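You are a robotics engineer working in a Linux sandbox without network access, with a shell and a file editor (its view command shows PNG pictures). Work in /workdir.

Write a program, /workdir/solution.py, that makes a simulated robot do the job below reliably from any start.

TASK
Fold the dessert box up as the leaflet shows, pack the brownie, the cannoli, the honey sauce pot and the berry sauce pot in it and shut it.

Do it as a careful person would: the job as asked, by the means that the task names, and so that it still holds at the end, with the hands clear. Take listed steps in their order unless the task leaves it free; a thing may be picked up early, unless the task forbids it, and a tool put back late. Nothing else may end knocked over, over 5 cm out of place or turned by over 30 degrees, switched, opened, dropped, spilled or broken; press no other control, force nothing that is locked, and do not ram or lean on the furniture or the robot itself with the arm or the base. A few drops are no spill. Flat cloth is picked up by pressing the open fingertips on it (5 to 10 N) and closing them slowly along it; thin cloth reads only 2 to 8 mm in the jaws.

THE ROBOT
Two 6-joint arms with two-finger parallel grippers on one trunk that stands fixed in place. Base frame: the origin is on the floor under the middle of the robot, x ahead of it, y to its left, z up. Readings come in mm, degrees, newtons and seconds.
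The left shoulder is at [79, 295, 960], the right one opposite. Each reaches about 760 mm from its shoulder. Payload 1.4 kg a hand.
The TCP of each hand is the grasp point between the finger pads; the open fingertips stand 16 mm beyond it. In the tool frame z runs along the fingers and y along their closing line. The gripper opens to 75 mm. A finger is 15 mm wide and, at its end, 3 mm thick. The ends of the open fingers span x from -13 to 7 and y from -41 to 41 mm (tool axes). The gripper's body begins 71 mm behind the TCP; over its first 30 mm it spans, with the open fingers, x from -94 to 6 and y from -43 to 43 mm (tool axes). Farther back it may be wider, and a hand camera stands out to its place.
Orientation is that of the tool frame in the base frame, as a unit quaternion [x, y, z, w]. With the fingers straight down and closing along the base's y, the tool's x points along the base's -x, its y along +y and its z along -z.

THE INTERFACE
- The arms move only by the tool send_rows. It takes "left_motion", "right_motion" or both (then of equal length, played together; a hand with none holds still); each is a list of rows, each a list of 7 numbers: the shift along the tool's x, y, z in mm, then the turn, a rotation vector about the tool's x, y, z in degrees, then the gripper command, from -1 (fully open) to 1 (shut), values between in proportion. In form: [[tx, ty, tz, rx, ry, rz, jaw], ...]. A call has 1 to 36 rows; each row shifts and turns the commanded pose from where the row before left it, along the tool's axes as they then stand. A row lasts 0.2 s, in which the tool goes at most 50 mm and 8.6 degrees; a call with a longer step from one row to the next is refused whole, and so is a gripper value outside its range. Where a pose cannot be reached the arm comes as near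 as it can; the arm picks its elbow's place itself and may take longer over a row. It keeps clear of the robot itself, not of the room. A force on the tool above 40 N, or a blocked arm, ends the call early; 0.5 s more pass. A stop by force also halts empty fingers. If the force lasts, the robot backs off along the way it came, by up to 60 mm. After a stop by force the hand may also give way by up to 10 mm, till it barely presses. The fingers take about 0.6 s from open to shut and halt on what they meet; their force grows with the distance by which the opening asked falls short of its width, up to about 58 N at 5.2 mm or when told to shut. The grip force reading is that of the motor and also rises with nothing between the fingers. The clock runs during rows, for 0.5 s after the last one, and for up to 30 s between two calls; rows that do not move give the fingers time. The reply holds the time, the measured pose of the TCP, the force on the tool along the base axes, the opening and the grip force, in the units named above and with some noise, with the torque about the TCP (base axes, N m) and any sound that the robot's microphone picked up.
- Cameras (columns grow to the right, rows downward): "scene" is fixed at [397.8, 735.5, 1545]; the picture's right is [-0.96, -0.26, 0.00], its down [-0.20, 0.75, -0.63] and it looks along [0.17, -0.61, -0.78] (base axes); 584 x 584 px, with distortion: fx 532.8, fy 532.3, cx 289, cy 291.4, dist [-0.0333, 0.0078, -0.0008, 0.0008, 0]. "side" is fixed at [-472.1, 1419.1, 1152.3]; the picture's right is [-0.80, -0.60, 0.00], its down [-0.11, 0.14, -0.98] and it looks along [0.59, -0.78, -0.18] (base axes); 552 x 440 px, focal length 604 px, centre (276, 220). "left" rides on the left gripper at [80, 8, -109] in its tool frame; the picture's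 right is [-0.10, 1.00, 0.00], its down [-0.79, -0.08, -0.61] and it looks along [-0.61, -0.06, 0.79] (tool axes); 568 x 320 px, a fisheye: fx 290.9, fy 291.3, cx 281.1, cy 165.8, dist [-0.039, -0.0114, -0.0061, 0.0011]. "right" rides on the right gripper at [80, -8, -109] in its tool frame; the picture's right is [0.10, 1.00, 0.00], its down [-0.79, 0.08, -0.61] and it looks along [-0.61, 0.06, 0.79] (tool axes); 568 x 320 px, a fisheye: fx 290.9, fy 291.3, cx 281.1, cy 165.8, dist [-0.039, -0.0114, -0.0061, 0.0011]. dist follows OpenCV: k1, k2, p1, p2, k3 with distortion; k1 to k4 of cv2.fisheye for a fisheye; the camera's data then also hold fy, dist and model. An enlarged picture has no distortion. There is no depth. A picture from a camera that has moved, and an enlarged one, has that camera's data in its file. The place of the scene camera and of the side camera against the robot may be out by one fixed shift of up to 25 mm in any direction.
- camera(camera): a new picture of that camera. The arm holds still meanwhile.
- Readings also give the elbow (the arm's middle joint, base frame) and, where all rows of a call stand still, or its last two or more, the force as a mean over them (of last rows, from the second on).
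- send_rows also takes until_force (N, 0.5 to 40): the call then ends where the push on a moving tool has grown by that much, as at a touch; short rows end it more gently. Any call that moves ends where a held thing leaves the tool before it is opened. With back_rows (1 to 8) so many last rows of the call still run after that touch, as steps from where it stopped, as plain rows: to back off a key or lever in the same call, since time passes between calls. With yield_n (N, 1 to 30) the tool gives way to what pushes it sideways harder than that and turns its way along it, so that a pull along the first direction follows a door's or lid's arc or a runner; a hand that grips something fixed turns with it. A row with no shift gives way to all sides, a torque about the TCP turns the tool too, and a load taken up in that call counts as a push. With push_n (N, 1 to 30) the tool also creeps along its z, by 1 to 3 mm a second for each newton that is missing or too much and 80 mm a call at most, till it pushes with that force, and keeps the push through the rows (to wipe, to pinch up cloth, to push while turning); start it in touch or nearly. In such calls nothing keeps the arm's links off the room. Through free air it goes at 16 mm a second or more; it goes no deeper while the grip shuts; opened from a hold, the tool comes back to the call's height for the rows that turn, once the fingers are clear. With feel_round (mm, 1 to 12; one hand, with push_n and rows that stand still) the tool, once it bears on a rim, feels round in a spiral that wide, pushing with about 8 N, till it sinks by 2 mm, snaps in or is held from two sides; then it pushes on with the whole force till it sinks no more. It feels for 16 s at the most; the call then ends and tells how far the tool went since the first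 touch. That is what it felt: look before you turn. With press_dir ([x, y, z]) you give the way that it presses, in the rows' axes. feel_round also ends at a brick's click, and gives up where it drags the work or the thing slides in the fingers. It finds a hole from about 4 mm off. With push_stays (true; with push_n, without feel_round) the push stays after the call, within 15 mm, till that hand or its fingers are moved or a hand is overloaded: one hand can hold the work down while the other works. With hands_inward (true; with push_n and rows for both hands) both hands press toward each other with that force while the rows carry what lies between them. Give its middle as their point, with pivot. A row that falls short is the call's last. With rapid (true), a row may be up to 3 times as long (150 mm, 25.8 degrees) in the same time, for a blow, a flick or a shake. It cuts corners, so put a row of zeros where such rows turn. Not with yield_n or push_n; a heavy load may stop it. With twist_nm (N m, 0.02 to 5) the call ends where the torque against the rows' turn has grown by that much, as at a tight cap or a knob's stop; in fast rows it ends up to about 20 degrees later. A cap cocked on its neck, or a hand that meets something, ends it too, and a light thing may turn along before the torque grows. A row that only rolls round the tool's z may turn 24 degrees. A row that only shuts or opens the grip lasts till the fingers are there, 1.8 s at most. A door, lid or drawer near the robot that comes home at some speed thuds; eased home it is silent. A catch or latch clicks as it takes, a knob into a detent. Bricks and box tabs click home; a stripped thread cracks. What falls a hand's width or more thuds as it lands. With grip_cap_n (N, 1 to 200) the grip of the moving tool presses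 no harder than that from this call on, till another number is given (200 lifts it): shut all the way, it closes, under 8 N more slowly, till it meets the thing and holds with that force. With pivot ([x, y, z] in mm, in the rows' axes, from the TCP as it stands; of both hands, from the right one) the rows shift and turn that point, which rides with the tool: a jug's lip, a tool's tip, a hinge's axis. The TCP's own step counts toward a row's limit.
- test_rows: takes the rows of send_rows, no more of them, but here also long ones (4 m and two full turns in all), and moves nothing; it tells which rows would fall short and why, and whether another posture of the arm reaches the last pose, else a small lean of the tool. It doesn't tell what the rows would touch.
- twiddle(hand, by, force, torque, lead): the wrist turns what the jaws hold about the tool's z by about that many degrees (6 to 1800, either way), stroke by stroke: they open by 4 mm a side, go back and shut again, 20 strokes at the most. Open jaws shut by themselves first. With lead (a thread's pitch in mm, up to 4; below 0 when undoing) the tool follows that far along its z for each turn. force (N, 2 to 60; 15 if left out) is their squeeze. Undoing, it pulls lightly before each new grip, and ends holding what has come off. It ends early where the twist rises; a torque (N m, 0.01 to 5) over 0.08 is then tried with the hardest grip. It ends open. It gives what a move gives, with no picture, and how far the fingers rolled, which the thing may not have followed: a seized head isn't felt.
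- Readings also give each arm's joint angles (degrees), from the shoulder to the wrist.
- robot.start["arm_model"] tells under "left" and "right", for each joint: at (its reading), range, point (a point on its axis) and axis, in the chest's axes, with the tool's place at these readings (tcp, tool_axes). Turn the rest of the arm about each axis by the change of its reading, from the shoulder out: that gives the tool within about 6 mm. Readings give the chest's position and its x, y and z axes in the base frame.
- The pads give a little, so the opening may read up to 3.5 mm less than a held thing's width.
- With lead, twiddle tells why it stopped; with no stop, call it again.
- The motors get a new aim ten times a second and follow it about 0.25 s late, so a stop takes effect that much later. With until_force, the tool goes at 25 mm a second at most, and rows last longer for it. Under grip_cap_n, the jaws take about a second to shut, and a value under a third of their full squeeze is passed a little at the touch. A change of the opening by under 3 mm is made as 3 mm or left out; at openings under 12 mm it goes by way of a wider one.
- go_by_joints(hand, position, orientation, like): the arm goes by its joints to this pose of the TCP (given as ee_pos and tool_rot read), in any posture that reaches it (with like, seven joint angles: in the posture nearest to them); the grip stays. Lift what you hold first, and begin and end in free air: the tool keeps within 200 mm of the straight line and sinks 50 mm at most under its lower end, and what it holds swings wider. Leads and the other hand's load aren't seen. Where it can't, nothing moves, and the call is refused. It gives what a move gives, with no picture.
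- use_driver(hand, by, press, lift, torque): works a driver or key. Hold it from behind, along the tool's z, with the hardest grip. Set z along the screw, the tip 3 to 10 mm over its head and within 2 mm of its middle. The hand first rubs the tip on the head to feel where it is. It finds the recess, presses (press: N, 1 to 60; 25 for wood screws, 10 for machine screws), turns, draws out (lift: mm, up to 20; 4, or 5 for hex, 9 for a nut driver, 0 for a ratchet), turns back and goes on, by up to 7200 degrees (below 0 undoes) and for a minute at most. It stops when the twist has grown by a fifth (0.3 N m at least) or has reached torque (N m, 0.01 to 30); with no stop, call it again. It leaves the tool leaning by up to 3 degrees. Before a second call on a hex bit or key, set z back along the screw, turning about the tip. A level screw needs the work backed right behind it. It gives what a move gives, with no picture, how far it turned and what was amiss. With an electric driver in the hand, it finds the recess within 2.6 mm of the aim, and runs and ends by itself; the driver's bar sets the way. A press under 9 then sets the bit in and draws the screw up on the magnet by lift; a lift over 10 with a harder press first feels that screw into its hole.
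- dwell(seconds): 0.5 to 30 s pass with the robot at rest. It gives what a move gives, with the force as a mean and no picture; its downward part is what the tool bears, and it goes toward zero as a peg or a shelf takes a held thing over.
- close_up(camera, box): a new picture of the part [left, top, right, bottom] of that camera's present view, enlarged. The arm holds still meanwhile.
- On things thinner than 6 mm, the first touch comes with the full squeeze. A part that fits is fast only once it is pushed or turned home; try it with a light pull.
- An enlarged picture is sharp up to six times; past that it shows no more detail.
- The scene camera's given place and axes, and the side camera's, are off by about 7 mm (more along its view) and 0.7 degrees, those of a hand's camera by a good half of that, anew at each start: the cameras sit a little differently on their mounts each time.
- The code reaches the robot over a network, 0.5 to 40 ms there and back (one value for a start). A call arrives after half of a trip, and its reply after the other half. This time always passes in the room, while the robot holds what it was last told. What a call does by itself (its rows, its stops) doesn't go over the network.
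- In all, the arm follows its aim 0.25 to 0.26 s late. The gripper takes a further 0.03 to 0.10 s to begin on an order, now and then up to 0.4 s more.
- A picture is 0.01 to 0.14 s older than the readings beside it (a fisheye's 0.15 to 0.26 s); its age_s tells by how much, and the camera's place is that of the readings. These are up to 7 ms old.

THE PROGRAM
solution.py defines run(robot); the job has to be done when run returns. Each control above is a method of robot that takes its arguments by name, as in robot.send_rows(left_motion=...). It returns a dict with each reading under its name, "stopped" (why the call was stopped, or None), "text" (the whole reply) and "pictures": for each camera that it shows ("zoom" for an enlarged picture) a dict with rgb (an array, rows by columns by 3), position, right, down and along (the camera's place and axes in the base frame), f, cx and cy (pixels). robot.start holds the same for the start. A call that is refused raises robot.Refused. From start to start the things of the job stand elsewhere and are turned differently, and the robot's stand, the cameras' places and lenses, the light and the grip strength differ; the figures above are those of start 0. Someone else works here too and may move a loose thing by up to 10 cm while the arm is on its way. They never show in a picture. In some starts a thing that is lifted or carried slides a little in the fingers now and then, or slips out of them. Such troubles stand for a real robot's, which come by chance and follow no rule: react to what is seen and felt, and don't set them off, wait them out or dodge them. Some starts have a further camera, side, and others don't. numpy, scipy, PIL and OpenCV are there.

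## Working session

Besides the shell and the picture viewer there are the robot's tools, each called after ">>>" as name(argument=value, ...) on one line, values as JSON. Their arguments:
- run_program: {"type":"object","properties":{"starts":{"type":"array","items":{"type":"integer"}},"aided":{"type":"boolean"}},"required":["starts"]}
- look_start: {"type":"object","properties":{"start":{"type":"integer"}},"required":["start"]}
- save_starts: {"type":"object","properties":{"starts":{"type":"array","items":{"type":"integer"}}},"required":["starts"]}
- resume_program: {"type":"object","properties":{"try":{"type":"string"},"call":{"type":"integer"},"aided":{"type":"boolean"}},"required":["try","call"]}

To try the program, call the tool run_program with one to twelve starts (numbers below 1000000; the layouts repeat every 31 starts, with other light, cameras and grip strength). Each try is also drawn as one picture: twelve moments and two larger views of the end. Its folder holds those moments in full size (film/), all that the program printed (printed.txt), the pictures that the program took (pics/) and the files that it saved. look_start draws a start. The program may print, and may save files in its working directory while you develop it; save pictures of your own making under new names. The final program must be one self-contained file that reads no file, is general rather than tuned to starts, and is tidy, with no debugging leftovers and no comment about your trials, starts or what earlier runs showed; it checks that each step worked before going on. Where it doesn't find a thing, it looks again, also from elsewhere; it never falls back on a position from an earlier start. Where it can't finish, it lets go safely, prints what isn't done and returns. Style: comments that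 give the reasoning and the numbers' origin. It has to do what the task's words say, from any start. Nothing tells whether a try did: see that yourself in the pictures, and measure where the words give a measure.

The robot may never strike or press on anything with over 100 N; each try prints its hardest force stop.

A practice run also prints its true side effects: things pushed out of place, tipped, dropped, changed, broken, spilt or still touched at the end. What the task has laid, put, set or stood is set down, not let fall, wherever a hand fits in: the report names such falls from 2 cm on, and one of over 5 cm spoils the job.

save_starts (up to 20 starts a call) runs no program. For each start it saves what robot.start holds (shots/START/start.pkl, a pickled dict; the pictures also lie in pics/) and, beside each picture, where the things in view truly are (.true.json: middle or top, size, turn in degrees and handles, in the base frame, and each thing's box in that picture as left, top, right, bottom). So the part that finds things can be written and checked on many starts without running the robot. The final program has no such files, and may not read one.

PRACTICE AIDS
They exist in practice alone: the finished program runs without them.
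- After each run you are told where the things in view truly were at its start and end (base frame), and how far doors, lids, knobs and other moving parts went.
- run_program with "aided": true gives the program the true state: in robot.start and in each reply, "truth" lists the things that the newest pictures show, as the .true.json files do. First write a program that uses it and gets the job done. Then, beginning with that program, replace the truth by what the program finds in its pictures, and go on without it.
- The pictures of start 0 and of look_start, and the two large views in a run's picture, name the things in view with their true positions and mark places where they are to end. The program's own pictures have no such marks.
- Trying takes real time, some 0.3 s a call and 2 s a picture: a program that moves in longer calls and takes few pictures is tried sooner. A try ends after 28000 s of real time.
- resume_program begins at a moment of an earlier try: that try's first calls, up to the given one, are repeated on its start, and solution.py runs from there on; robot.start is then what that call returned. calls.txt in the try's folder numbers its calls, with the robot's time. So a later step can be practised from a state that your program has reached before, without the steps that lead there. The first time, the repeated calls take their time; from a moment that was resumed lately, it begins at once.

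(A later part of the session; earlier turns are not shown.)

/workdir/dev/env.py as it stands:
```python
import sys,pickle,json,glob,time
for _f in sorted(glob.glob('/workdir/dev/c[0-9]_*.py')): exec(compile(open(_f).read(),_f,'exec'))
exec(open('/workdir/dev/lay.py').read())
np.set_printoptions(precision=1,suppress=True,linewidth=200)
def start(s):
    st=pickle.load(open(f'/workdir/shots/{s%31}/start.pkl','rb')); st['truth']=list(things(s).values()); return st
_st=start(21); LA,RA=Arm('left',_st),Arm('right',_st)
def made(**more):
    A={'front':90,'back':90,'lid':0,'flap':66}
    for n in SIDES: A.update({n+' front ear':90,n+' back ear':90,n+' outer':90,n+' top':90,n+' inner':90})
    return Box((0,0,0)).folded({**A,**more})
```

```bash
cd /workdir; cat dev/c2_flat.py dev/c3_plan.py dev/c5_see.py
```

```text
# ---------------------------------------------------------------- seeing the flat blank and the table

# Left half of the blank's cut outline; only the stretches with bare table beside them.
RIM = [[(-129.5, 11), (-129.5, 101)], [(-127.7, 103), (-126.5, 135.6), (-112.4, 160.8), (-70.3, 160.8)],
       [(-61.4, 171.3), (-59.4, 239.4), (-47.5, 239.4)], [(-18.8, 239.4), (18.8, 239.4)],
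       [(47.5, 239.4), (59.4, 239.4), (61.4, 171.3)],
       [(70.3, 160.8), (112.4, 160.8), (126.5, 135.6), (127.7, 107)],
       [(139.6, 111.9), (151.5, 125.7), (168.3, 138.6), (185.1, 148), (226.7, 148), (249, 94)],
       [(256.4, 88.1), (292, 88.1)], [(314.8, 65.3), (314.8, 0)]]
CELL = 4        # side of a cell of the table's map
GRID = np.stack([*np.mgrid[100:1000:CELL, -700:900:CELL], np.full((900 // CELL, 1600 // CELL), TABLE)], -1)


def rim_points(box):
    """Points along the outline on the card's upper face, and the outward direction at each."""
    points, normals = (np.vstack(v) for v in zip(*(edge_points(line, 6) for line in RIM)))
    points, normals = (np.vstack([v, v * [1, -1, 1]]) for v in (points + CARD / 2 * Z, normals))
    return box(points), normals @ box.R.T


def tint(colour):
    """How much bluer than red a colour is. The table has about 0.38 more of it than the card, in
    light and shade and whatever the camera's colour cast."""
    return np.log((colour[..., 2] + 5) / (colour[..., 0] + 5))


def sort_colours(colour, parting):
    """Which colours are those of the table, and which those of the card; `parting` is the tint between them."""
    red, green, blue = np.moveaxis(colour, -1, 0)
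    bluer, greener = tint(colour) - parting, np.log((green + 5) / np.sqrt((red + 5) * (blue + 5)))
    plain = (green > 55) & (np.abs(greener) < 0.13)
    return plain & (bluer > 0), plain & (bluer < 0) & (bluer > -0.4)


def from_above(view):
    """The picture as it falls on the cells of the table's map; black where it does not."""
    pixels = view.project(GRID)
    ahead = (GRID - view.p) @ view.R[:, 2] > 0.4 * np.linalg.norm(GRID - view.p, axis=2)
    return view.colours(pixels) * (view.inside(pixels) & ahead)[..., None]


def covered(box):
    """The cells of the table's map that lie under the box."""
    mask = np.zeros(GRID.shape[:2], np.uint8)
    for name, (*_, outline) in PANELS.items():
        corners = box.on(name, [(x, y, 0) for x, y in outline])
        cv2.fillPoly(mask, [np.int32((corners - GRID[0, 0])[:, 1::-1] / CELL * 16)], 1, shift=4)
    return mask


def find_blank(views):
    """The place where the blank's shape has most card inside it and most table round it."""
    cards, tables = np.zeros((2, *GRID.shape[:2]), np.float32)
    for colour in map(from_above, views):
        blue = tint(colour)[(colour[..., 1] > 90) & (tint(colour) > 0.12)]
        if len(blue) > 500:
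            table, card = sort_colours(colour, np.median(blue) - 0.15)
            cards, tables = cards + (card & (colour[..., 1] > 130)), tables + table
    evidence, best = (cards - tables) / np.maximum(cards + tables, 1), (0, None)
    i, j, half = 112, 200, 90       # a cell in the middle of the map, and the blank's reach from it
    for yaw in range(-180, 180, 3):
        shape = covered(Box((*GRID[i, j, :2], yaw)))[i - half:i + half + 1, j - half:j + half + 1]
        pattern = 3.0 * shape - 2.0 * cv2.dilate(shape, np.ones((13, 13), np.uint8))
        fit = cv2.filter2D(evidence, -1, pattern.astype(np.float32), borderType=cv2.BORDER_CONSTANT)
        if fit.max() > best[0]:
            best = fit.max(), Box((*GRID.reshape(-1, 3)[fit.argmax(), :2], yaw))
    return best[1]


def find_rim(view, points, normals, reach):
    """Look across each model point for the step from pale card to the bluer table."""
    pixels = view.project(points)
    along = view.project(points + cross(normals, Z)) - pixels
    across = along[:, ::-1] * [-1, 1] / np.linalg.norm(along, axis=1)[:, None]
    across *= np.sign((across * (view.project(points + normals) - pixels)).sum(1))[:, None]
    s = np.arange(-reach - 2, reach + 2.01, 0.5)
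    colour = view.colours(pixels[:, None] + across[:, None] * s[:, None])
    inner, outer = colour[:, :-8], colour[:, 8:]
    step = (colour[:, 2:-6, 0] - colour[:, 6:-2, 0]) * (
        (inner.min(-1) > 70) & (tint(inner) < 0.2) & (tint(outer) > np.maximum(tint(inner) + 0.12, 0.05)))
    i, k = np.arange(len(points)), np.clip(step.argmax(1), 1, step.shape[1] - 2)
    a, b, c = step[i, k - 1], step[i, k], step[i, k + 1]
    fine = np.where((a > 0) & (c > 0), 0.25 * (a - c) / (a - 2 * b + c - 1e-6), 0)
    found = pixels + across * (s[4:-4][k] + np.clip(fine, -0.5, 0.5))[:, None]
    return found, across, (b > 15) & view.inside(pixels, 4)


def fit_camera(view, box, reaches=(25, 16, 8, 4, 3), doubt=(10, 4)):
    """Move the camera till the blank's outline lies on the picture; keeps the points that agree."""
    points, normals = rim_points(box)
    p0, R0, x = view.p, view.R, np.zeros(6)
    for reach in reaches:
        found, across, ok = find_rim(view, points, normals, reach)

        def misses(x):
            pixels = view.project(points[ok], (p0 + x[:3], turn(x[3:]) @ R0))
            return np.r_[((pixels - found[ok]) * across[ok]).sum(1), x / np.repeat(doubt, 3)]
        fit = least_squares(misses, x, loss='cauchy', f_scale=max(0.5, reach / 5))
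        x = fit.x
        view.p, view.R = p0 + x[:3], turn(x[3:]) @ R0
    seen = ok.sum()
    ok[ok] = np.abs(fit.fun[:-6]) < 1
    if ok.sum() < max(40, 0.8 * seen):
        view.p, view.R = p0, R0
        return False
    view.rim = box.local(points[ok]), found[ok], across[ok]
    view.parting = np.median(tint(view.colours(found[ok] - 5 * across[ok])) + tint(view.colours(found[ok] + 5 * across[ok]))) / 2
    return True


def calibrate(arm, views, box):
    """Find the arm's errors from its pictures of the blank; returns what is left, in pixels."""
    def misses(errors):
        out = [errors / ERRORS]
        for view in views:
            points, found, across = view.rim
            miss = ((view.project(box(points), camera_place(view, errors)) - found) * across).sum(1)
            out.append(miss * np.sqrt(12 / len(miss)))     # play in the joints: a picture is worth 12 points
        return np.concatenate(out)
    fit = least_squares(misses, arm.errors, x_scale=ERRORS)
    arm.errors = fit.x
    return np.sqrt((fit.fun[len(ERRORS):] ** 2).sum() / 12 / len(views))


class Table:
    """Where the table is bare, and where its near edge runs."""

    def __init__(self, blue, box):
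        blue = cv2.morphologyEx(blue.astype(np.uint8), cv2.MORPH_OPEN, np.ones((3, 3), np.uint8))
        near = np.abs(GRID[0, :, 1] - box.p[1]) < 450
        self.edge = np.percentile(GRID[blue[:, near & blue.any(0)].argmax(0), 0, 0], 25)
        free = blue | cv2.dilate(covered(box), np.ones((5, 5), np.uint8)) | (GRID[..., 0] < self.edge + 12)
        # Specks that are too small to be things are glare.
        taken = cv2.morphologyEx(1 - free.astype(np.uint8), cv2.MORPH_OPEN, np.ones((5, 5), np.uint8))
        self.field = CELL * (cv2.distanceTransform(1 - taken, cv2.DIST_L2, 5) - cv2.distanceTransform(taken, cv2.DIST_L2, 5))

    def clearance(self, points):
        """Distance of points from the other things. These count as high as the board (14) at their
        rim, and as the board with its load (38) from 15 mm farther in."""
        beside = map_coordinates(self.field, ((points - GRID[0, 0])[:, :2] / CELL).T, order=1, mode='nearest')
        steps = [(beside + inset, points[:, 2] - TABLE - height) for inset, height in ((0, 14), (15, 38))]
        return np.min([np.where(up > 0, np.hypot(np.maximum(d, 0), up), d) for d, up in steps], 0)

    def room_for(self, box):
        """Clearance of the box from the other things; its floor may jut 15 mm over the edge."""
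        corners = box([(x, y, 0) for x, y in PANELS['floor'][3]])
        return min(self.clearance(box.outline()).min(), corners[:, 0].min() - self.edge + 35)


# ---------------------------------------------------------------- planning

ARM_GAP = 22    # the robot's own check between the arms is this much wider than my balls at worst
AMPLE = 20      # more clearance than this counts no more
Plan = namedtuple('Plan', 'score option sweep')


class Sweep:
    """All the balls of an arm along its way, given as (joint readings, gap, force) steps."""

    def __init__(self, arm, steps):
        def balls(poses):
            each = [arm_balls(arm, *pose) for pose in poses]
            return np.vstack([b[0] for b in each]), np.concatenate([b[1] for b in each])
        self.arm, self.steps = arm, steps
        real = [step[:2] for step in steps]
        aimed = [(q + arm.lead(q, force), gap) for q, gap, force in steps if force.any()]
        self.centres, self.radii = balls(real)
        self.claimed = balls(real + aimed) if aimed else (self.centres, self.radii)     # the robot checks the aims
        self.room = min(arm.room(q) for q, _ in real + aimed)

    def to_arm(self, other):
        (a, r), (b, s) = self.claimed, other.claimed
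        return (cdist(a, b) - r[:, None] - s).min() - ARM_GAP

    def to_box(self, box, panels=PANELS, thicker=0):
        """Clearance from these panels; balls up to radius `thicker` (the fingers' ends) may touch."""
        use = self.radii > thicker
        return (box.distance(self.centres[use], panels) - self.radii[use]).min()

    def to_room(self, table, above=0):
        """Clearance of the hand's body from the table top, and of all from the things on it and
        from the robot's own shelf (x under 160, z from 800 to 865)."""
        x, _, z = self.centres.T
        shelf = np.hypot(np.maximum(x - 160, 0), np.maximum(np.abs(z - 832) - 33, 0)) - 17
        top = np.where((self.radii > 9) | (above > 0), z - TABLE - above - 5, np.inf)
        things = table.clearance(self.centres) + 5 if table else np.inf
        return (np.minimum(np.minimum(shelf, top), things) - self.radii).min()


def resting(arm):
    return Sweep(arm, [(arm.goal, arm.gap, arm.force)])


def together(*plans):
    """Several plans of one arm as one."""
    score = min(plan.score for plan in plans)
    if score == -np.inf:
        return Plan(score, None, None)
    steps = [step for plan in plans for step in plan.sweep.steps]
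    return Plan(score, [plan.option for plan in plans], Sweep(plans[0].sweep.arm, steps))


def reach(arm, p, R):
    """Joint readings for a pose, or None."""
    away = p - arm.points[0]
    for roll in (50, -50):
        seed = np.array([0, 30, 85, 60, 90, roll], float)
        seed[0] = arm.at[0] + np.sign(arm.axes[0, 2]) * (azimuth(away) - azimuth(arm.points[3] - arm.points[0]))
        q = arm.solve(p, R, seed)
        if q is not None:
            return q


def follow(arm, path, q=None):
    """Steps (joint readings, gap, force) at the poses of a path, or None where one is out of reach."""
    steps = []
    for p, R, gap, force in path:
        q = reach(arm, p, R) if q is None else arm.solve(p, R, q)
        if q is None:
            return None
        steps.append((q, gap, force))
    return steps


def ends(parts):
    return [part[-1] for part in parts]


def drawn_back(step, by):
    """The same step of a path, farther back along the fingers."""
    p, R, gap, _ = step
    return p - by * R[:, 2], R, gap, NO_FORCE


def parked(arm):
    """A pose out of the other arm's way and out of the view of the box."""
    return np.array([270, arm.side * 430, TABLE + 200]), rot(Z, arm.side * 20) @ DOWN


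class Planner(Rig):
    """Chooses postures, ways through the air and places for the box."""

    def __init__(self, robot):
        super().__init__(robot)
        self.box = self.table = self.grip = None

    def choose(self, arm, options, path, beside=None, box=None, panels=PANELS, things=True):
        """The best of these (price, option) pairs: its path keeps farthest from the joints' limits,
        the room, the other arm (`beside`) and these panels. A score of 0 means just clear."""
        best = Plan(-np.inf, None, None)
        for price, option in sorted(options, key=lambda pair: pair[0]):
            if AMPLE - price <= best.score:
                break
            steps = follow(arm, path(option))
            if steps is None:
                continue
            sweep = Sweep(arm, steps)
            score = min(AMPLE, 2 * (sweep.room - 6), sweep.to_room(things and self.table))
            if beside and score - price > best.score:
                score = min(score, sweep.to_arm(beside))
            if box and score - price > best.score:
                score = min(score, sweep.to_box(box, panels, 4) + 10)
            if score - price > best.score:
                best = Plan(score - price, option, sweep)
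        return best

    def site(self, liked, rate):
        """The best place for the box near the liked one, and the option that `rate` gave there.
        The box stays where it is if that will do."""
        stride = np.array([15, 20, 6])
        places = np.array([self.box.place] + [liked + stride * v for v in product(range(-4, 7), range(-6, 10), range(-5, 6))])
        price = 0.7 * np.linalg.norm((places - liked) / stride, axis=1)
        price[0] = -8
        hope, enough = np.full(len(places), 12.0), 12.0
        best, rated = (-np.inf, None, None), 0
        while rated < 60:
            i = (hope - price).argmax()
            if hope[i] - price[i] <= best[0] + 1:
                break
            score, option = self.table.room_for(self.box.at(places[i])) - 10, None
            steep = 25
            if score - price[i] > best[0] + 1 and score > -12:
                reached, option = rate(self.box.at(places[i]))
                steep = steep if score < reached else 8
                score, rated = min(score, enough, max(reached, -30)), rated + 1
                if reached > -30 and score - price[i] > best[0]:
                    best = score - price[i], places[i], option
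            # A place is hardly much better than its neighbour, which spares rating most of them.
            hope = np.minimum(hope, score + steep * np.linalg.norm((places - places[i]) / stride, axis=1))
            hope[i] = -np.inf
        if best[1] is None:
            raise Failed('no place for the box is in reach')
        return best[1:]

    def route(self, place):
        """The box on its way to a place: straight there, or in a bow that keeps it off the other things."""
        def way(bow):
            return [self.box.at(self.box.place + t * (place - self.box.place) + 4 * t * (1 - t) * bow)
                    for t in np.linspace(0, 1, 9)]

        def merit(bow):
            return min(15, *map(self.table.room_for, way(bow)[1:-1])) - 0.03 * np.linalg.norm(bow)
        bows = [np.array(v) for v in product((0, -25, 25), (0, 30, 60), (0, -10, 10))]
        return way(bows[0] if merit(bows[0]) == 15 else max(bows, key=merit))

    def travel(self, arm, pose, wait=0):
        """Bring a hand through free air to a pose, round the box and the other arm."""
        gap = pose[2] if len(pose) > 2 else arm.gap
        q, idle = reach(arm, *pose[:2]), self.other(arm)
        if q is None:
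            raise Failed('the %s arm does not reach %s' % (arm.name, np.round(pose[0])))
        busy = idle.force.any() or self.grip and self.grip.arm is idle
        if not busy and Sweep(arm, [(q, gap, NO_FORCE)]).to_arm(resting(idle)) < 10:
            self.park(idle)
        other = resting(idle)
        if arm.lost:
            self.regain(arm)

        def clearance(q):
            sweep = Sweep(arm, [(q, g, NO_FORCE) for g in {arm.gap, gap}])
            return min(sweep.to_arm(other) + 15, sweep.to_box(self.box), sweep.to_room(self.table, 20) + 15)
        nodes = [arm.goal, q, reach(arm, *parked(arm))]
        for end in nodes[:2]:
            p, R = arm.true(end)[:2]
            home, aside = unit((arm.points[0] - p) * [1, 1, 0]), arm.side * Y
            for shift in (-70 * R[:, 2], 70 * Z, 150 * Z, 100 * Z + 90 * home, 190 * Z + 90 * home,
                          100 * Z + 130 * aside, 130 * aside + 60 * home):
                nodes.append(arm.solve(p + shift, R, end))
        nodes = [n for n in nodes if n is not None]
        slack = [min(25, clearance(n)) for n in nodes[:2]] + [25] * len(nodes)
        length = cdist(*[np.array(nodes) * [8, 7, 5, 3, 3, 2]] * 2)     # roughly mm at the hand
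        cost, checked = length + 30, set()
        while True:     # shortest route; its legs are looked at only when they are wanted
            before = dijkstra(cost, indices=1, return_predecessors=True)[1]
            route = [0]
            while route[-1] != 1:
                route.append(before[route[-1]])
            legs = [leg for leg in zip(route, route[1:]) if leg not in checked]
            if not legs:
                break
            for i, j in legs:
                t = np.linspace(0, 1, int(length[i, j] / 25) + 3)[1:-1]
                wanted = np.minimum(22, np.interp(t, [0, 0.3, 0.7, 1], [slack[i], 22, 22, slack[j]])) - 3
                line = nodes[i] + t[:, None] * (nodes[j] - nodes[i])
                short = max(w - clearance(v) for w, v in zip(wanted, line))
                cost[i, j] = cost[j, i] = length[i, j] + 30 + 100 * max(short, 0)
                checked |= {(i, j), (j, i)}
        self.swing(arm, [nodes[i] for i in route[1:]], gap, wait)

    def park(self, arm):
        if np.linalg.norm(arm.true(arm.goal)[0] - parked(arm)[0]) > 5:
            self.travel(arm, parked(arm))


# ---------------------------------------------------------------- looking

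class Looker(Planner):
    """Takes the pictures, and keeps the knowledge of the box up to date."""

    def __init__(self, robot):
        super().__init__(robot)
        self.fixed = {name: View(robot.start['pictures'][name]) for name in ('scene', 'side') if name in robot.start['pictures']}
        self.mounts = {}    # of each fixed camera: how its true place differs from the given one
        self.parting = {}   # of each camera: the tint between card and table

    def enlarged(self, name, middle, half):
        """A picture from a fixed camera of what lies within `half` of a point."""
        whole = self.fixed[name]
        pixel, size = whole.project(middle), np.array(whole.rgb.shape[1::-1])
        half = half * whole.f[0] / np.linalg.norm(middle - whole.p) * size / size[0]
        corners = np.r_[np.clip(pixel - half, 0, size - 40), np.clip(pixel + half, 40, size)]
        view = View(self.robot.close_up(camera=name, box=corners.tolist())['pictures']['zoom'])
        if name in self.mounts:
            shift, W = self.mounts[name]
            view.p, view.R = view.p + shift, W @ view.R
        view.name = name
        return view

    def viewpoints(self, arm, count=6):
        """Postures, as unlike as can be, from which the hand's camera sees the blank."""
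        rng, box = np.random.default_rng(0), self.box
        heading, options = azimuth(box.p - arm.points[0]), []
        for _ in range(300):
            R = rot(Z, heading) @ turn([rng.uniform(-30, 30), rng.uniform(-40, 15), 0]) @ rot(Z, rng.uniform(-85, 85)) @ DOWN
            sight = R @ arm.mount[1][:, 2]
            camera = box([rng.uniform(-40, 80), rng.uniform(-100, 100), 0]) - sight * rng.uniform(260, 330)
            p = camera - R @ arm.mount[0]
            if p[2] > TABLE + 90 and camera[2] > TABLE + 130 and 230 < p[0] < box.p[0] + 120 and sight[2] < -0.55:
                q = arm.solve(p, R, arm.goal)
                if q is not None and arm.room(q) > 8 and Sweep(arm, [(q, 75, NO_FORCE)]).to_room(None, 45) > 20:
                    options.append(q)
        chosen = sorted(options, key=lambda q: np.abs(q - arm.goal).max())[:1]
        while len(chosen) < min(count, len(options)):
            chosen.append(max(options, key=lambda q: min(np.linalg.norm((q - c) * [1, 1, 1, 1, 1, 0.6]) for c in chosen)))
        return chosen

    def survey(self, arm):
        """Pictures of the blank from this hand, by which the arm is calibrated."""
        views, postures = [], self.viewpoints(arm)
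        while postures:
            q = postures.pop(int(np.argmin([np.abs(q - arm.goal).max() for q in postures])))
            self.swing(arm, [q], wait=2)
            view = self.look(arm)
            if fit_camera(view, self.box, (40, 25, 16, 8, 4, 3) if len(views) < 2 else (12, 6, 3)):
                views.append(view)
                left_over = calibrate(arm, views, self.box)
        self.swing(arm, [arm.solve(*parked(arm), arm.goal)])
        if len(views) < 4 or left_over > 1.2:
            raise Failed('the %s arm is not calibrated' % arm.name)
        return views

    def look_round(self):
        """Find the blank, calibrate arms and cameras against it, and map the table."""
        first = [self.look(arm) for arm in self.arms]
        self.move({arm: [parked(arm)] for arm in self.arms}, 240)
        scene = View(self.robot.camera(camera='scene')['pictures']['scene'])
        self.box = find_blank(first + [scene])
        if self.box is None:
            raise Failed('the blank is not in sight')
        views = {arm: self.survey(arm) for arm in self.arms[::-1]}
        # The first guess of the blank's place is some cm out, which both arms' errors have taken up.
        for _ in range(2):
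            errors = np.mean([arm.errors for arm in self.arms], 0)
            xy = (self.box.p - MIDDLE - errors[6:9]) @ rot(Z, errors[11]) + MIDDLE
            self.box = Box((*xy[:2], self.box.place[2] - errors[11]))
            for arm in self.arms:
                calibrate(arm, views[arm], self.box)
        seen = [view for arm in self.arms for view in views[arm]]
        for view in seen:
            view.p, view.R = camera_place(view, view.arm.errors)
        self.parting = {arm.name: np.median([view.parting for view in views[arm]]) for arm in self.arms}
        self.mounts = {}
        for name in self.fixed:
            view = self.enlarged(name, self.box([90, 0, 0]), 330)
            p, R = view.p, view.R
            if fit_camera(view, self.box, (50, 30, 16, 8, 4, 3), (15, 0.7)):
                self.mounts[name], self.parting[name] = (view.p - p, view.R @ R.T), view.parting
        if 'scene' in self.mounts:
            shift, W = self.mounts['scene']
            scene.p, scene.R, scene.parting = scene.p + shift, W @ scene.R, self.parting['scene']
            seen.append(scene)
        self.table = Table(np.any([sort_colours(from_above(view), view.parting)[0] for view in seen], 0), self.box)

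    def watch(self, arm, point, distance, around=0, dip=48):
        """A picture of a point from this hand, from about that far round from the side of the arm's
        base and that steeply. The point comes to lie above the middle, where no finger hides it."""
        def path(option):
            heading, down, roll = option
            sight = rot(Z, heading) @ rot(Y, down) @ X
            R = rot(sight, roll) @ leaning(heading, 68 - down)
            return [(point - distance * sight - R @ arm.mount[0], R, arm.gap, NO_FORCE)]
        heading = azimuth(point - arm.points[0]) + around
        options = [(abs(a) / 8 + abs(d) / 5 + abs(roll) / 15, (heading + a, dip + d, roll))
                   for a in (0, -20, 20, -40, 40) for d in (0, 12, 24) for roll in (0, -30, 30)]
        plan = self.choose(arm, options, path, resting(self.other(arm)), self.box)
        if plan.score < 0:
            return None
        self.travel(arm, path(plan.option)[0], wait=2)
        return self.look(arm)

    def sense(self, creases=()):
        raise NotImplementedError

    def find(self, name, hand=False):
        raise NotImplementedError
```

```bash
cd /workdir; cat dev/dbg.py dev/ds.py dev/lg.py mk.sh; ls runs | tail -20; df -h /workdir | tail -1
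```

```text
# ================================================================ development harness
import pickle, os, time, glob, sys, traceback
np.set_printoptions(precision=1, suppress=True, linewidth=200)
SH={'front wall':'F','back wall':'B','right front ear':'rfe','left front ear':'lfe','right back ear':'rbe','left back ear':'lbe','right outer wall':'rO','left outer wall':'lO','right wall top':'rT','left wall top':'lT','right inner wall':'rI','left inner wall':'lI','lid':'lid','tuck flap':'tuck','right lid wing':'rw','left lid wing':'lw'}
LONG={'F':'front','B':'back','lid':'lid','tuck':'flap'}
for n in ('left','right'): LONG.update({n[0]+k:n+' '+v for k,v in dict(fe='front ear',be='back ear',O='outer',T='top',I='inner',w='wing').items()})
SHORT={v:k for k,v in LONG.items()}
import builtins
def print(*a,**k):
    with open('my.txt','a') as f: builtins.print(*a,file=f)
def startno(): return int(re.findall(r'start(\d+)',os.getcwd())[-1])
def pack_view(v):
    d={k:x for k,x in v.__dict__.items() if k not in('smooth','arm','rgb') and not k.startswith('_')}; d['png']=cv2.imencode('.png',v.rgb)[1]
    if hasattr(v,'arm'): d['name']=v.arm.name
    return d
class Proxy:
    def __init__(s,robot): s.r=robot; s.n=0; s.start=robot.start; s.Refused=robot.Refused; s.things={}; s.angles={}; s.when={}; s.log=[]; s.t=robot.start.get('time_s',0); s.job=None; s.take(robot.start)
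    def take(s,r):
        for t in r.get('truth',[]):
            s.things[t['name']]=t
            if 'now' in t and t['name'][12:] in SH: k=LONG[SH[t['name'][12:]]]; s.angles[k]=t['now']; s.when[k]=s.n
    def __getattr__(s,k):
        f=getattr(s.r,k)
        def g(**kw):
            s.n+=1; r=f(**kw); s.take(r); s.t=r.get('time_s',s.t)
            if 'left_ee_pos' in r and s.job:
                fr=sys._getframe(1); names=[]
                while fr: names.append((fr.f_code.co_name,fr.f_lineno)); fr=fr.f_back
                where=[n for n in names if n[0] not in('send','move','swing','push','dwell','settle')][:2]; b=s.things.get('dessert box',{})
                s.log.append(dict(n=s.n,t=s.t,where=where,angles=dict(s.angles),box=(*b.get('centre',()),b.get('yaw',0)+90,b.get('tilt')),believed=s.job.box and s.job.box.place,T=s.job.T,
                    wares={k:(*s.things[k]['centre'],s.things[k]['yaw'],s.things[k].get('tilt')) for k in WARES if k in s.things},
                    r={k:v for k,v in r.items() if k not in('pictures','truth','text')},arms={a.name:(a.goal,a.force,a.gap,a.errors) for a in s.job.arms}))
                extra=[x for x in r['text'].split('\n') if x and not x.startswith(('left_','right_','chest','time_s','left joints','right joints','stops so far','truth'))]
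                if extra: print('  !!',s.n,where[0][0],*[e[:110] for e in extra])
            return r
        return g
class Lab(Job):
    TRUTH=True; DATA=True; STOP=None
    def __init__(s,robot):
        s.no=startno(); px=Proxy(robot); s.index=0; s.T=np.zeros(3); s.count=0; s.aided='truth' in robot.start
        if px.t>0.01:
            fs=[f for f in sorted(glob.glob('/workdir/dev/ck/%d_*.pkl'%s.no),key=os.path.getmtime) if abs(float(f.split('_')[-1][:-4])-px.t)<0.3]
            ck=pickle.load(open(fs[-1],'rb')); cur=px.start; px.start=ck.pop('start'); Job.__init__(s,px); s.reply=cur; px.n=ck.pop('n'); px.angles={**ck.pop('true_angles'),**px.angles}
            for a in s.arms: a.__dict__.update(ck.pop(a.name)); a.read(cur)
            s.box=Box(*ck.pop('box')); s.table=Table.__new__(Table); s.table.__dict__.update(ck.pop('table')); g=ck.pop('grip')
            if g: s.grip=Grip.__new__(Grip); s.grip.__dict__.update(g); s.grip.arm=getattr(s,g['arm'])
            s.__dict__.update(ck)
        else: Job.__init__(s,px)
        px.job=s
    def state(s):
        ck={k:v for k,v in s.__dict__.items() if k not in('robot','left','right','arms','reply','fixed','box','table','grip','aided','no') and not k.startswith('_')}
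        ck.update(n=s.robot.n,true_angles=s.robot.angles,box=(s.box.place,s.box.angles),table=s.table and s.table.__dict__,grip=s.grip and {**s.grip.__dict__,'arm':s.grip.arm.name},**{a.name:dict(a.__dict__) for a in s.arms})
        return ck
    def mark(s):
        s.dwell(0.5); os.makedirs('/workdir/dev/ck',exist_ok=True)
        pickle.dump({**s.state(),'start':s.robot.start},open('/workdir/dev/ck/%d_%d_%.1f.pkl'%(s.no,s.index,s.robot.t),'wb')); pickle.dump(s.robot.log,open('log.pkl','wb'))
        return 'call %d t%.0f'%(s.robot.n,s.robot.t)
    def ours(s,xy,yaw): return (*(rot(Z,s.T[2])@(np.array([*xy[:2],TABLE])-MIDDLE)+MIDDLE)[:2]+s.T[:2],yaw+s.T[2])
    def true_box(s):
        b=s.robot.things['dessert box']; return Box(s.ours(b['centre'],b['yaw']+90),{**s.box.angles,**s.robot.angles})
    def true_ware(s,name):
        t=s.robot.things[name]; x,y,yaw=s.ours(t['centre'],t['yaw']); return np.array([x,y,t['foot_top_z'][0]]),yaw
    def record(s,kind,views,**more):
        if not s.DATA: return
        st=s.state(); st.pop('table'); s.count+=1
        pickle.dump(dict(kind=kind,views=[pack_view(v) for v in views],state=st,things=dict(s.robot.things),age={k:s.robot.n-v for k,v in s.robot.when.items()},**more),open('see%03d.pkl'%s.count,'wb'))
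    def look_round(s):
        t=time.process_time(); Job.look_round(s)
        if s.aided:
            b=s.robot.things['dessert box']; s.T=np.array([0,0,s.box.place[2]-b['yaw']-90.]); s.T[:2]=s.box.place[:2]-s.ours(b['centre'],0)[:2]
        print('found',s.box.place,'T',s.T,'edge',s.table.edge,list(s.mounts),'cpu %.0f'%(time.process_time()-t))
        cv2.imwrite('table.png',np.uint8(np.clip(s.table.field*2+100,0,255))[::-1,::-1])
    def survey(s,arm):
        views=Job.survey(s,arm); s.record('survey',views); return views
    def sense(s,creases=()):
        if not s.table: return
        prior=s.box; free=[a for a in s.arms if not (s.grip and s.grip.arm is a) and not a.force.any()]; mid=s.box([20,0,60]); views=[]
        true=s.true_box(); s.box=true
        for a in free:
            if len(free)<2 or resting(a).to_box(s.box)<120: views.append(s.watch(a,mid,380,-25*a.side))
        views=[v for v in views if v]+[s.enlarged(n,mid,290 if not s.locked else 240) for n in s.fixed]+[s.look(a) for a in s.arms if a not in free]
        true=s.true_box(); s.box=prior; s.record('sense',views,creases=creases,true=(true.place,true.angles)); s.box=true
        print(' ',sys._getframe(1).f_code.co_name,'box',true.place.round(),'off',(true.place-prior.place).round(),' '.join('%s=%.0f'%(SHORT[k],v) for k,v in true.angles.items() if k in creases or abs(v-prior.angles[k])>9),*([s.mark()] if sys._getframe(1).f_code.co_name=='until' else []))
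    def find(s,name,hand=None):
        foot,yaw=s.true_ware(name)
        if hand: s.dwell(0.5); views=[s.look(hand),s.enlarged('scene',foot,70)]
        elif sys._getframe(1).f_code.co_name=='pack' and name=='brownie' and not s.packed and s.grip is None:
            views=[v for v in [s.watch(s.right,foot,330,0,62)] if v]+[s.enlarged('scene',foot,220)]
        else: return foot,yaw
        s.record('find',views,name=name,true={k:s.true_ware(k) for k in WARES}); return s.true_ware(name)
    def site(s,liked,rate):
        sc={}
        def r(b): v=rate(b); sc[tuple(b.place)]=v[0]; return v
        out=Job.site(s,liked,r)
        if np.abs(out[0]-s.box.place).max()>1: print('  site (%d,%d,%d) %.0f/%.0f n%d'%(*out[0],sc[tuple(out[0])],s.table.room_for(s.box.at(out[0])),len(sc)))
        return out
    def best(s,plan):
        if plan.score<0: print('  [%s %.0f]'%(sys._getframe(1).f_code.co_name,plan.score))
        return Job.best(s,plan)
def run(robot):
    job=LAB(robot); steps=list(job.steps())
    try:
        for job.index in range(job.index,len(steps)):
            name,step=steps[job.index]
            if job.STOP==name: return
            print('#',name,flush=True); step()
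        print('DONE'); job.finish()
    except (Failed,robot.Refused) as why: print('STOPPED',why); job.finish()
    except Exception: print(traceback.format_exc()[-900:])
    finally: pickle.dump(job.robot.log,open('log.pkl','wb'))
LAB=Lab
"""dataset helpers"""
exec(open('/workdir/dev/env.py').read())
SHORT={'front':'F','back':'B','lid':'lid','flap':'tk'}
for n in SIDES: SHORT.update({n+' '+v:n[0]+k for k,v in dict(fe='front ear',be='back ear',O='outer',T='top',I='inner',w='wing').items()})
def files(run,s='*'): return sorted(glob.glob('/workdir/runs/%03d_start%s/see*.pkl'%(run,s)))
class Rec:
    def __init__(s,f):
        d=pickle.load(open(f,'rb')); s.__dict__.update(d); s.f=f; s.tag=f.split('/')[-2][:3]+'/'+f.split('start')[1].replace('/see',':')[:-4]; st=d['state']; s.arms={}
        for n in SIDES: a=Arm.__new__(Arm); a.__dict__.update(st[n]); s.arms[n]=a
        s.prior=Box(*st['box']); s.views=[]
        for v in d['views']:
            w=View.__new__(View); w.__dict__.update(v); w.rgb=cv2.imdecode(v['png'],1); w.smooth=cv2.GaussianBlur(w.rgb.astype(np.float32),(0,0),0.7)
            if w.name in SIDES: w.arm=s.arms[w.name]
            s.views.append(w)
        if s.kind=='sense': s.true=Box(*d['true'])
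def draw(view,box,col=(255,0,0),im=None,k=1):
    im=cv2.resize(view.rgb,None,fx=k,fy=k,interpolation=cv2.INTER_CUBIC) if im is None else im
    for n in PANELS:
        px=view.project(box.on(n,EDGES[n][0]))
        for p in px[view.inside(px)]: cv2.circle(im,tuple(np.int32((p+.5)*k)),1,col,-1)
    return im
def sheet(ims,name='/tmp/m.png',cols=3,w=500):
    ims=[cv2.resize(i,(w,int(w*i.shape[0]/i.shape[1])),interpolation=cv2.INTER_AREA) for i in ims]; rows=[]
    for i in range(0,len(ims),cols):
        r=ims[i:i+cols]; H=max(x.shape[0] for x in r); r=[np.pad(x,((0,H-x.shape[0]),(0,0),(0,0))) for x in r]; r+=[np.zeros_like(r[0])]*(cols-len(r)); rows.append(np.hstack(r))
    cv2.imwrite(name,np.vstack(rows)[:,:,::-1])
"""lg.py run start first last [l|r|lr] [finger dir e.g. -x]: per-call log in the true box frame"""
exec(open('/workdir/dev/env.py').read())
d=glob.glob('/workdir/runs/%03d_start%s'%(int(sys.argv[1]),sys.argv[2]))[0]; L=pickle.load(open(d+'/log.pkl','rb')); a,b=int(sys.argv[3]),int(sys.argv[4]); hands=sys.argv[5] if len(sys.argv)>5 else 'lr'
fin={'-x':-X,'x':X,'y':Y,'-y':-Y}.get(sys.argv[6]) if len(sys.argv)>6 else None
SHORT={'front':'F','back':'B','lid':'lid','flap':'tk'}
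for n in SIDES: SHORT.update({n+' '+v:n[0]+k for k,v in dict(fe='front ear',be='back ear',O='outer',T='top',I='inner',w='wing').items()})
T=L[-1].get('T')
if T is None: T=np.array([float(v) for v in re.search(r'T \[(.*?)\]',open(d+'/printed.txt').read())[1].split()])
st=start(int(sys.argv[2])); sp=glob.glob('/workdir/dev/ck/%s_*.pkl'%sys.argv[2]); st=pickle.load(open(sp[0],'rb'))['start'] if sp else st
A={n:Arm(n,st) for n in SIDES}; prev={}; pb=None; I=lambda v:'('+','.join('%d'%round(x) for x in v)+')'
for e in L:
    if e['n']<a-1 or e['n']>b: continue
    t=e['box']; box=Box((*(rot(Z,T[2])@(np.array([*t[:2],TABLE])-MIDDLE)+MIDDLE)[:2]+T[:2],t[3]+T[2])); out='%d %.0f %s:%d '%(e['n'],e['t'],*e['where'][0])
    for n,arm in A.items():
        if n[0] not in hands: continue
        arm.goal,arm.force,arm.gap,arm.errors=e['arms'][n]; arm.read(e['r']); g=arm.true(arm.goal)
        out+='%s%s e%s/%d f%s F%s w%.0f '%(n[0].upper(),I(box.tip(arm,fin)),I((arm.pose()[0]-g[0])@box.R),np.linalg.norm(rotvec(arm.pose()[1]@g[1].T)),I(arm.force[:3]@box.R),I(arm.felt@box.R),arm.width)
    cur='box%s%s'%(I(box.place),' t%s'%t[4] if t[4] else '')
    if cur!=pb: out+=cur
    pb=cur; out+=''.join(' %s=%.0f'%(SHORT[k],v) for k,v in e['angles'].items() if abs(v-prev.get(k,v))>1.5)
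    for k,v in e['angles'].items():
        if abs(v-prev.get(k,1e9))>1.5: prev[k]=v
    if e['n']>=a: print(out)
#!/bin/bash
# mk.sh [extra files]: development build;  mk.sh final: the clean program
cd /workdir/dev
if [ "$1" = final ]; then cat c[0-9]_*.py > ../solution.py; else cat c[0-9]_*.py dbg.py "$@" > ../solution.py; fi
python3 -m py_compile ../solution.py
053_start21
054_start21
055_start21
056_start21
057_start21
058_start21
059_start21
060_start21
061_start21
062_start21
063_start21
064_start21
065_start21
066_start21
067_start1
067_start14
067_start19
067_start21
067_start24
067_start6
/dev/vda        252G  3.1G   79G   4% /
```

```bash
cd /workdir; for s in 21 6 1 14 24 19; do echo "== $s"; ls runs/067_start$s | tr '\n' ' '; echo; done
```

```text
== 21
calls.txt film film.png log.pkl pics printed.txt see001.pkl see002.pkl see003.pkl see004.pkl see005.pkl see006.pkl see007.pkl see008.pkl see009.pkl see010.pkl see011.pkl see012.pkl see013.pkl see014.pkl see015.pkl see016.pkl see017.pkl see018.pkl see019.pkl see020.pkl see021.pkl see022.pkl see023.pkl see024.pkl see025.pkl see026.pkl see027.pkl see028.pkl see029.pkl see030.pkl see031.pkl see032.pkl see033.pkl solution.py table.png 
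== 6
calls.txt film film.png log.pkl pics printed.txt see001.pkl see002.pkl see003.pkl see004.pkl see005.pkl see006.pkl see007.pkl see008.pkl see009.pkl see010.pkl see011.pkl see012.pkl see013.pkl see014.pkl see015.pkl see016.pkl see017.pkl see018.pkl see019.pkl see020.pkl see021.pkl see022.pkl see023.pkl see024.pkl see025.pkl see026.pkl see027.pkl see028.pkl see029.pkl see030.pkl see031.pkl see032.pkl see033.pkl see034.pkl see035.pkl see036.pkl solution.py table.png 
== 1
calls.txt film film.png log.pkl pics printed.txt see001.pkl see002.pkl see003.pkl see004.pkl see005.pkl see006.pkl see007.pkl see008.pkl see009.pkl see010.pkl see011.pkl see012.pkl see013.pkl solution.py table.png 
== 14
calls.txt film film.png log.pkl pics printed.txt see001.pkl see002.pkl see003.pkl see004.pkl see005.pkl see006.pkl see007.pkl see008.pkl see009.pkl see010.pkl see011.pkl see012.pkl see013.pkl see014.pkl see015.pkl see016.pkl see017.pkl see018.pkl see019.pkl see020.pkl see021.pkl see022.pkl see023.pkl see024.pkl see025.pkl see026.pkl see027.pkl see028.pkl see029.pkl see030.pkl see031.pkl see032.pkl see033.pkl see034.pkl see035.pkl see036.pkl solution.py table.png 
== 24
calls.txt film film.png log.pkl pics printed.txt see001.pkl see002.pkl see003.pkl see004.pkl see005.pkl see006.pkl see007.pkl see008.pkl see009.pkl see010.pkl see011.pkl see012.pkl see013.pkl solution.py table.png 
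== 19
calls.txt film film.png log.pkl pics printed.txt see001.pkl see002.pkl see003.pkl see004.pkl see005.pkl see006.pkl see007.pkl see008.pkl see009.pkl see010.pkl see011.pkl see012.pkl see013.pkl see014.pkl see015.pkl see016.pkl see017.pkl see018.pkl see019.pkl see020.pkl see021.pkl see022.pkl solution.py table.png 
```

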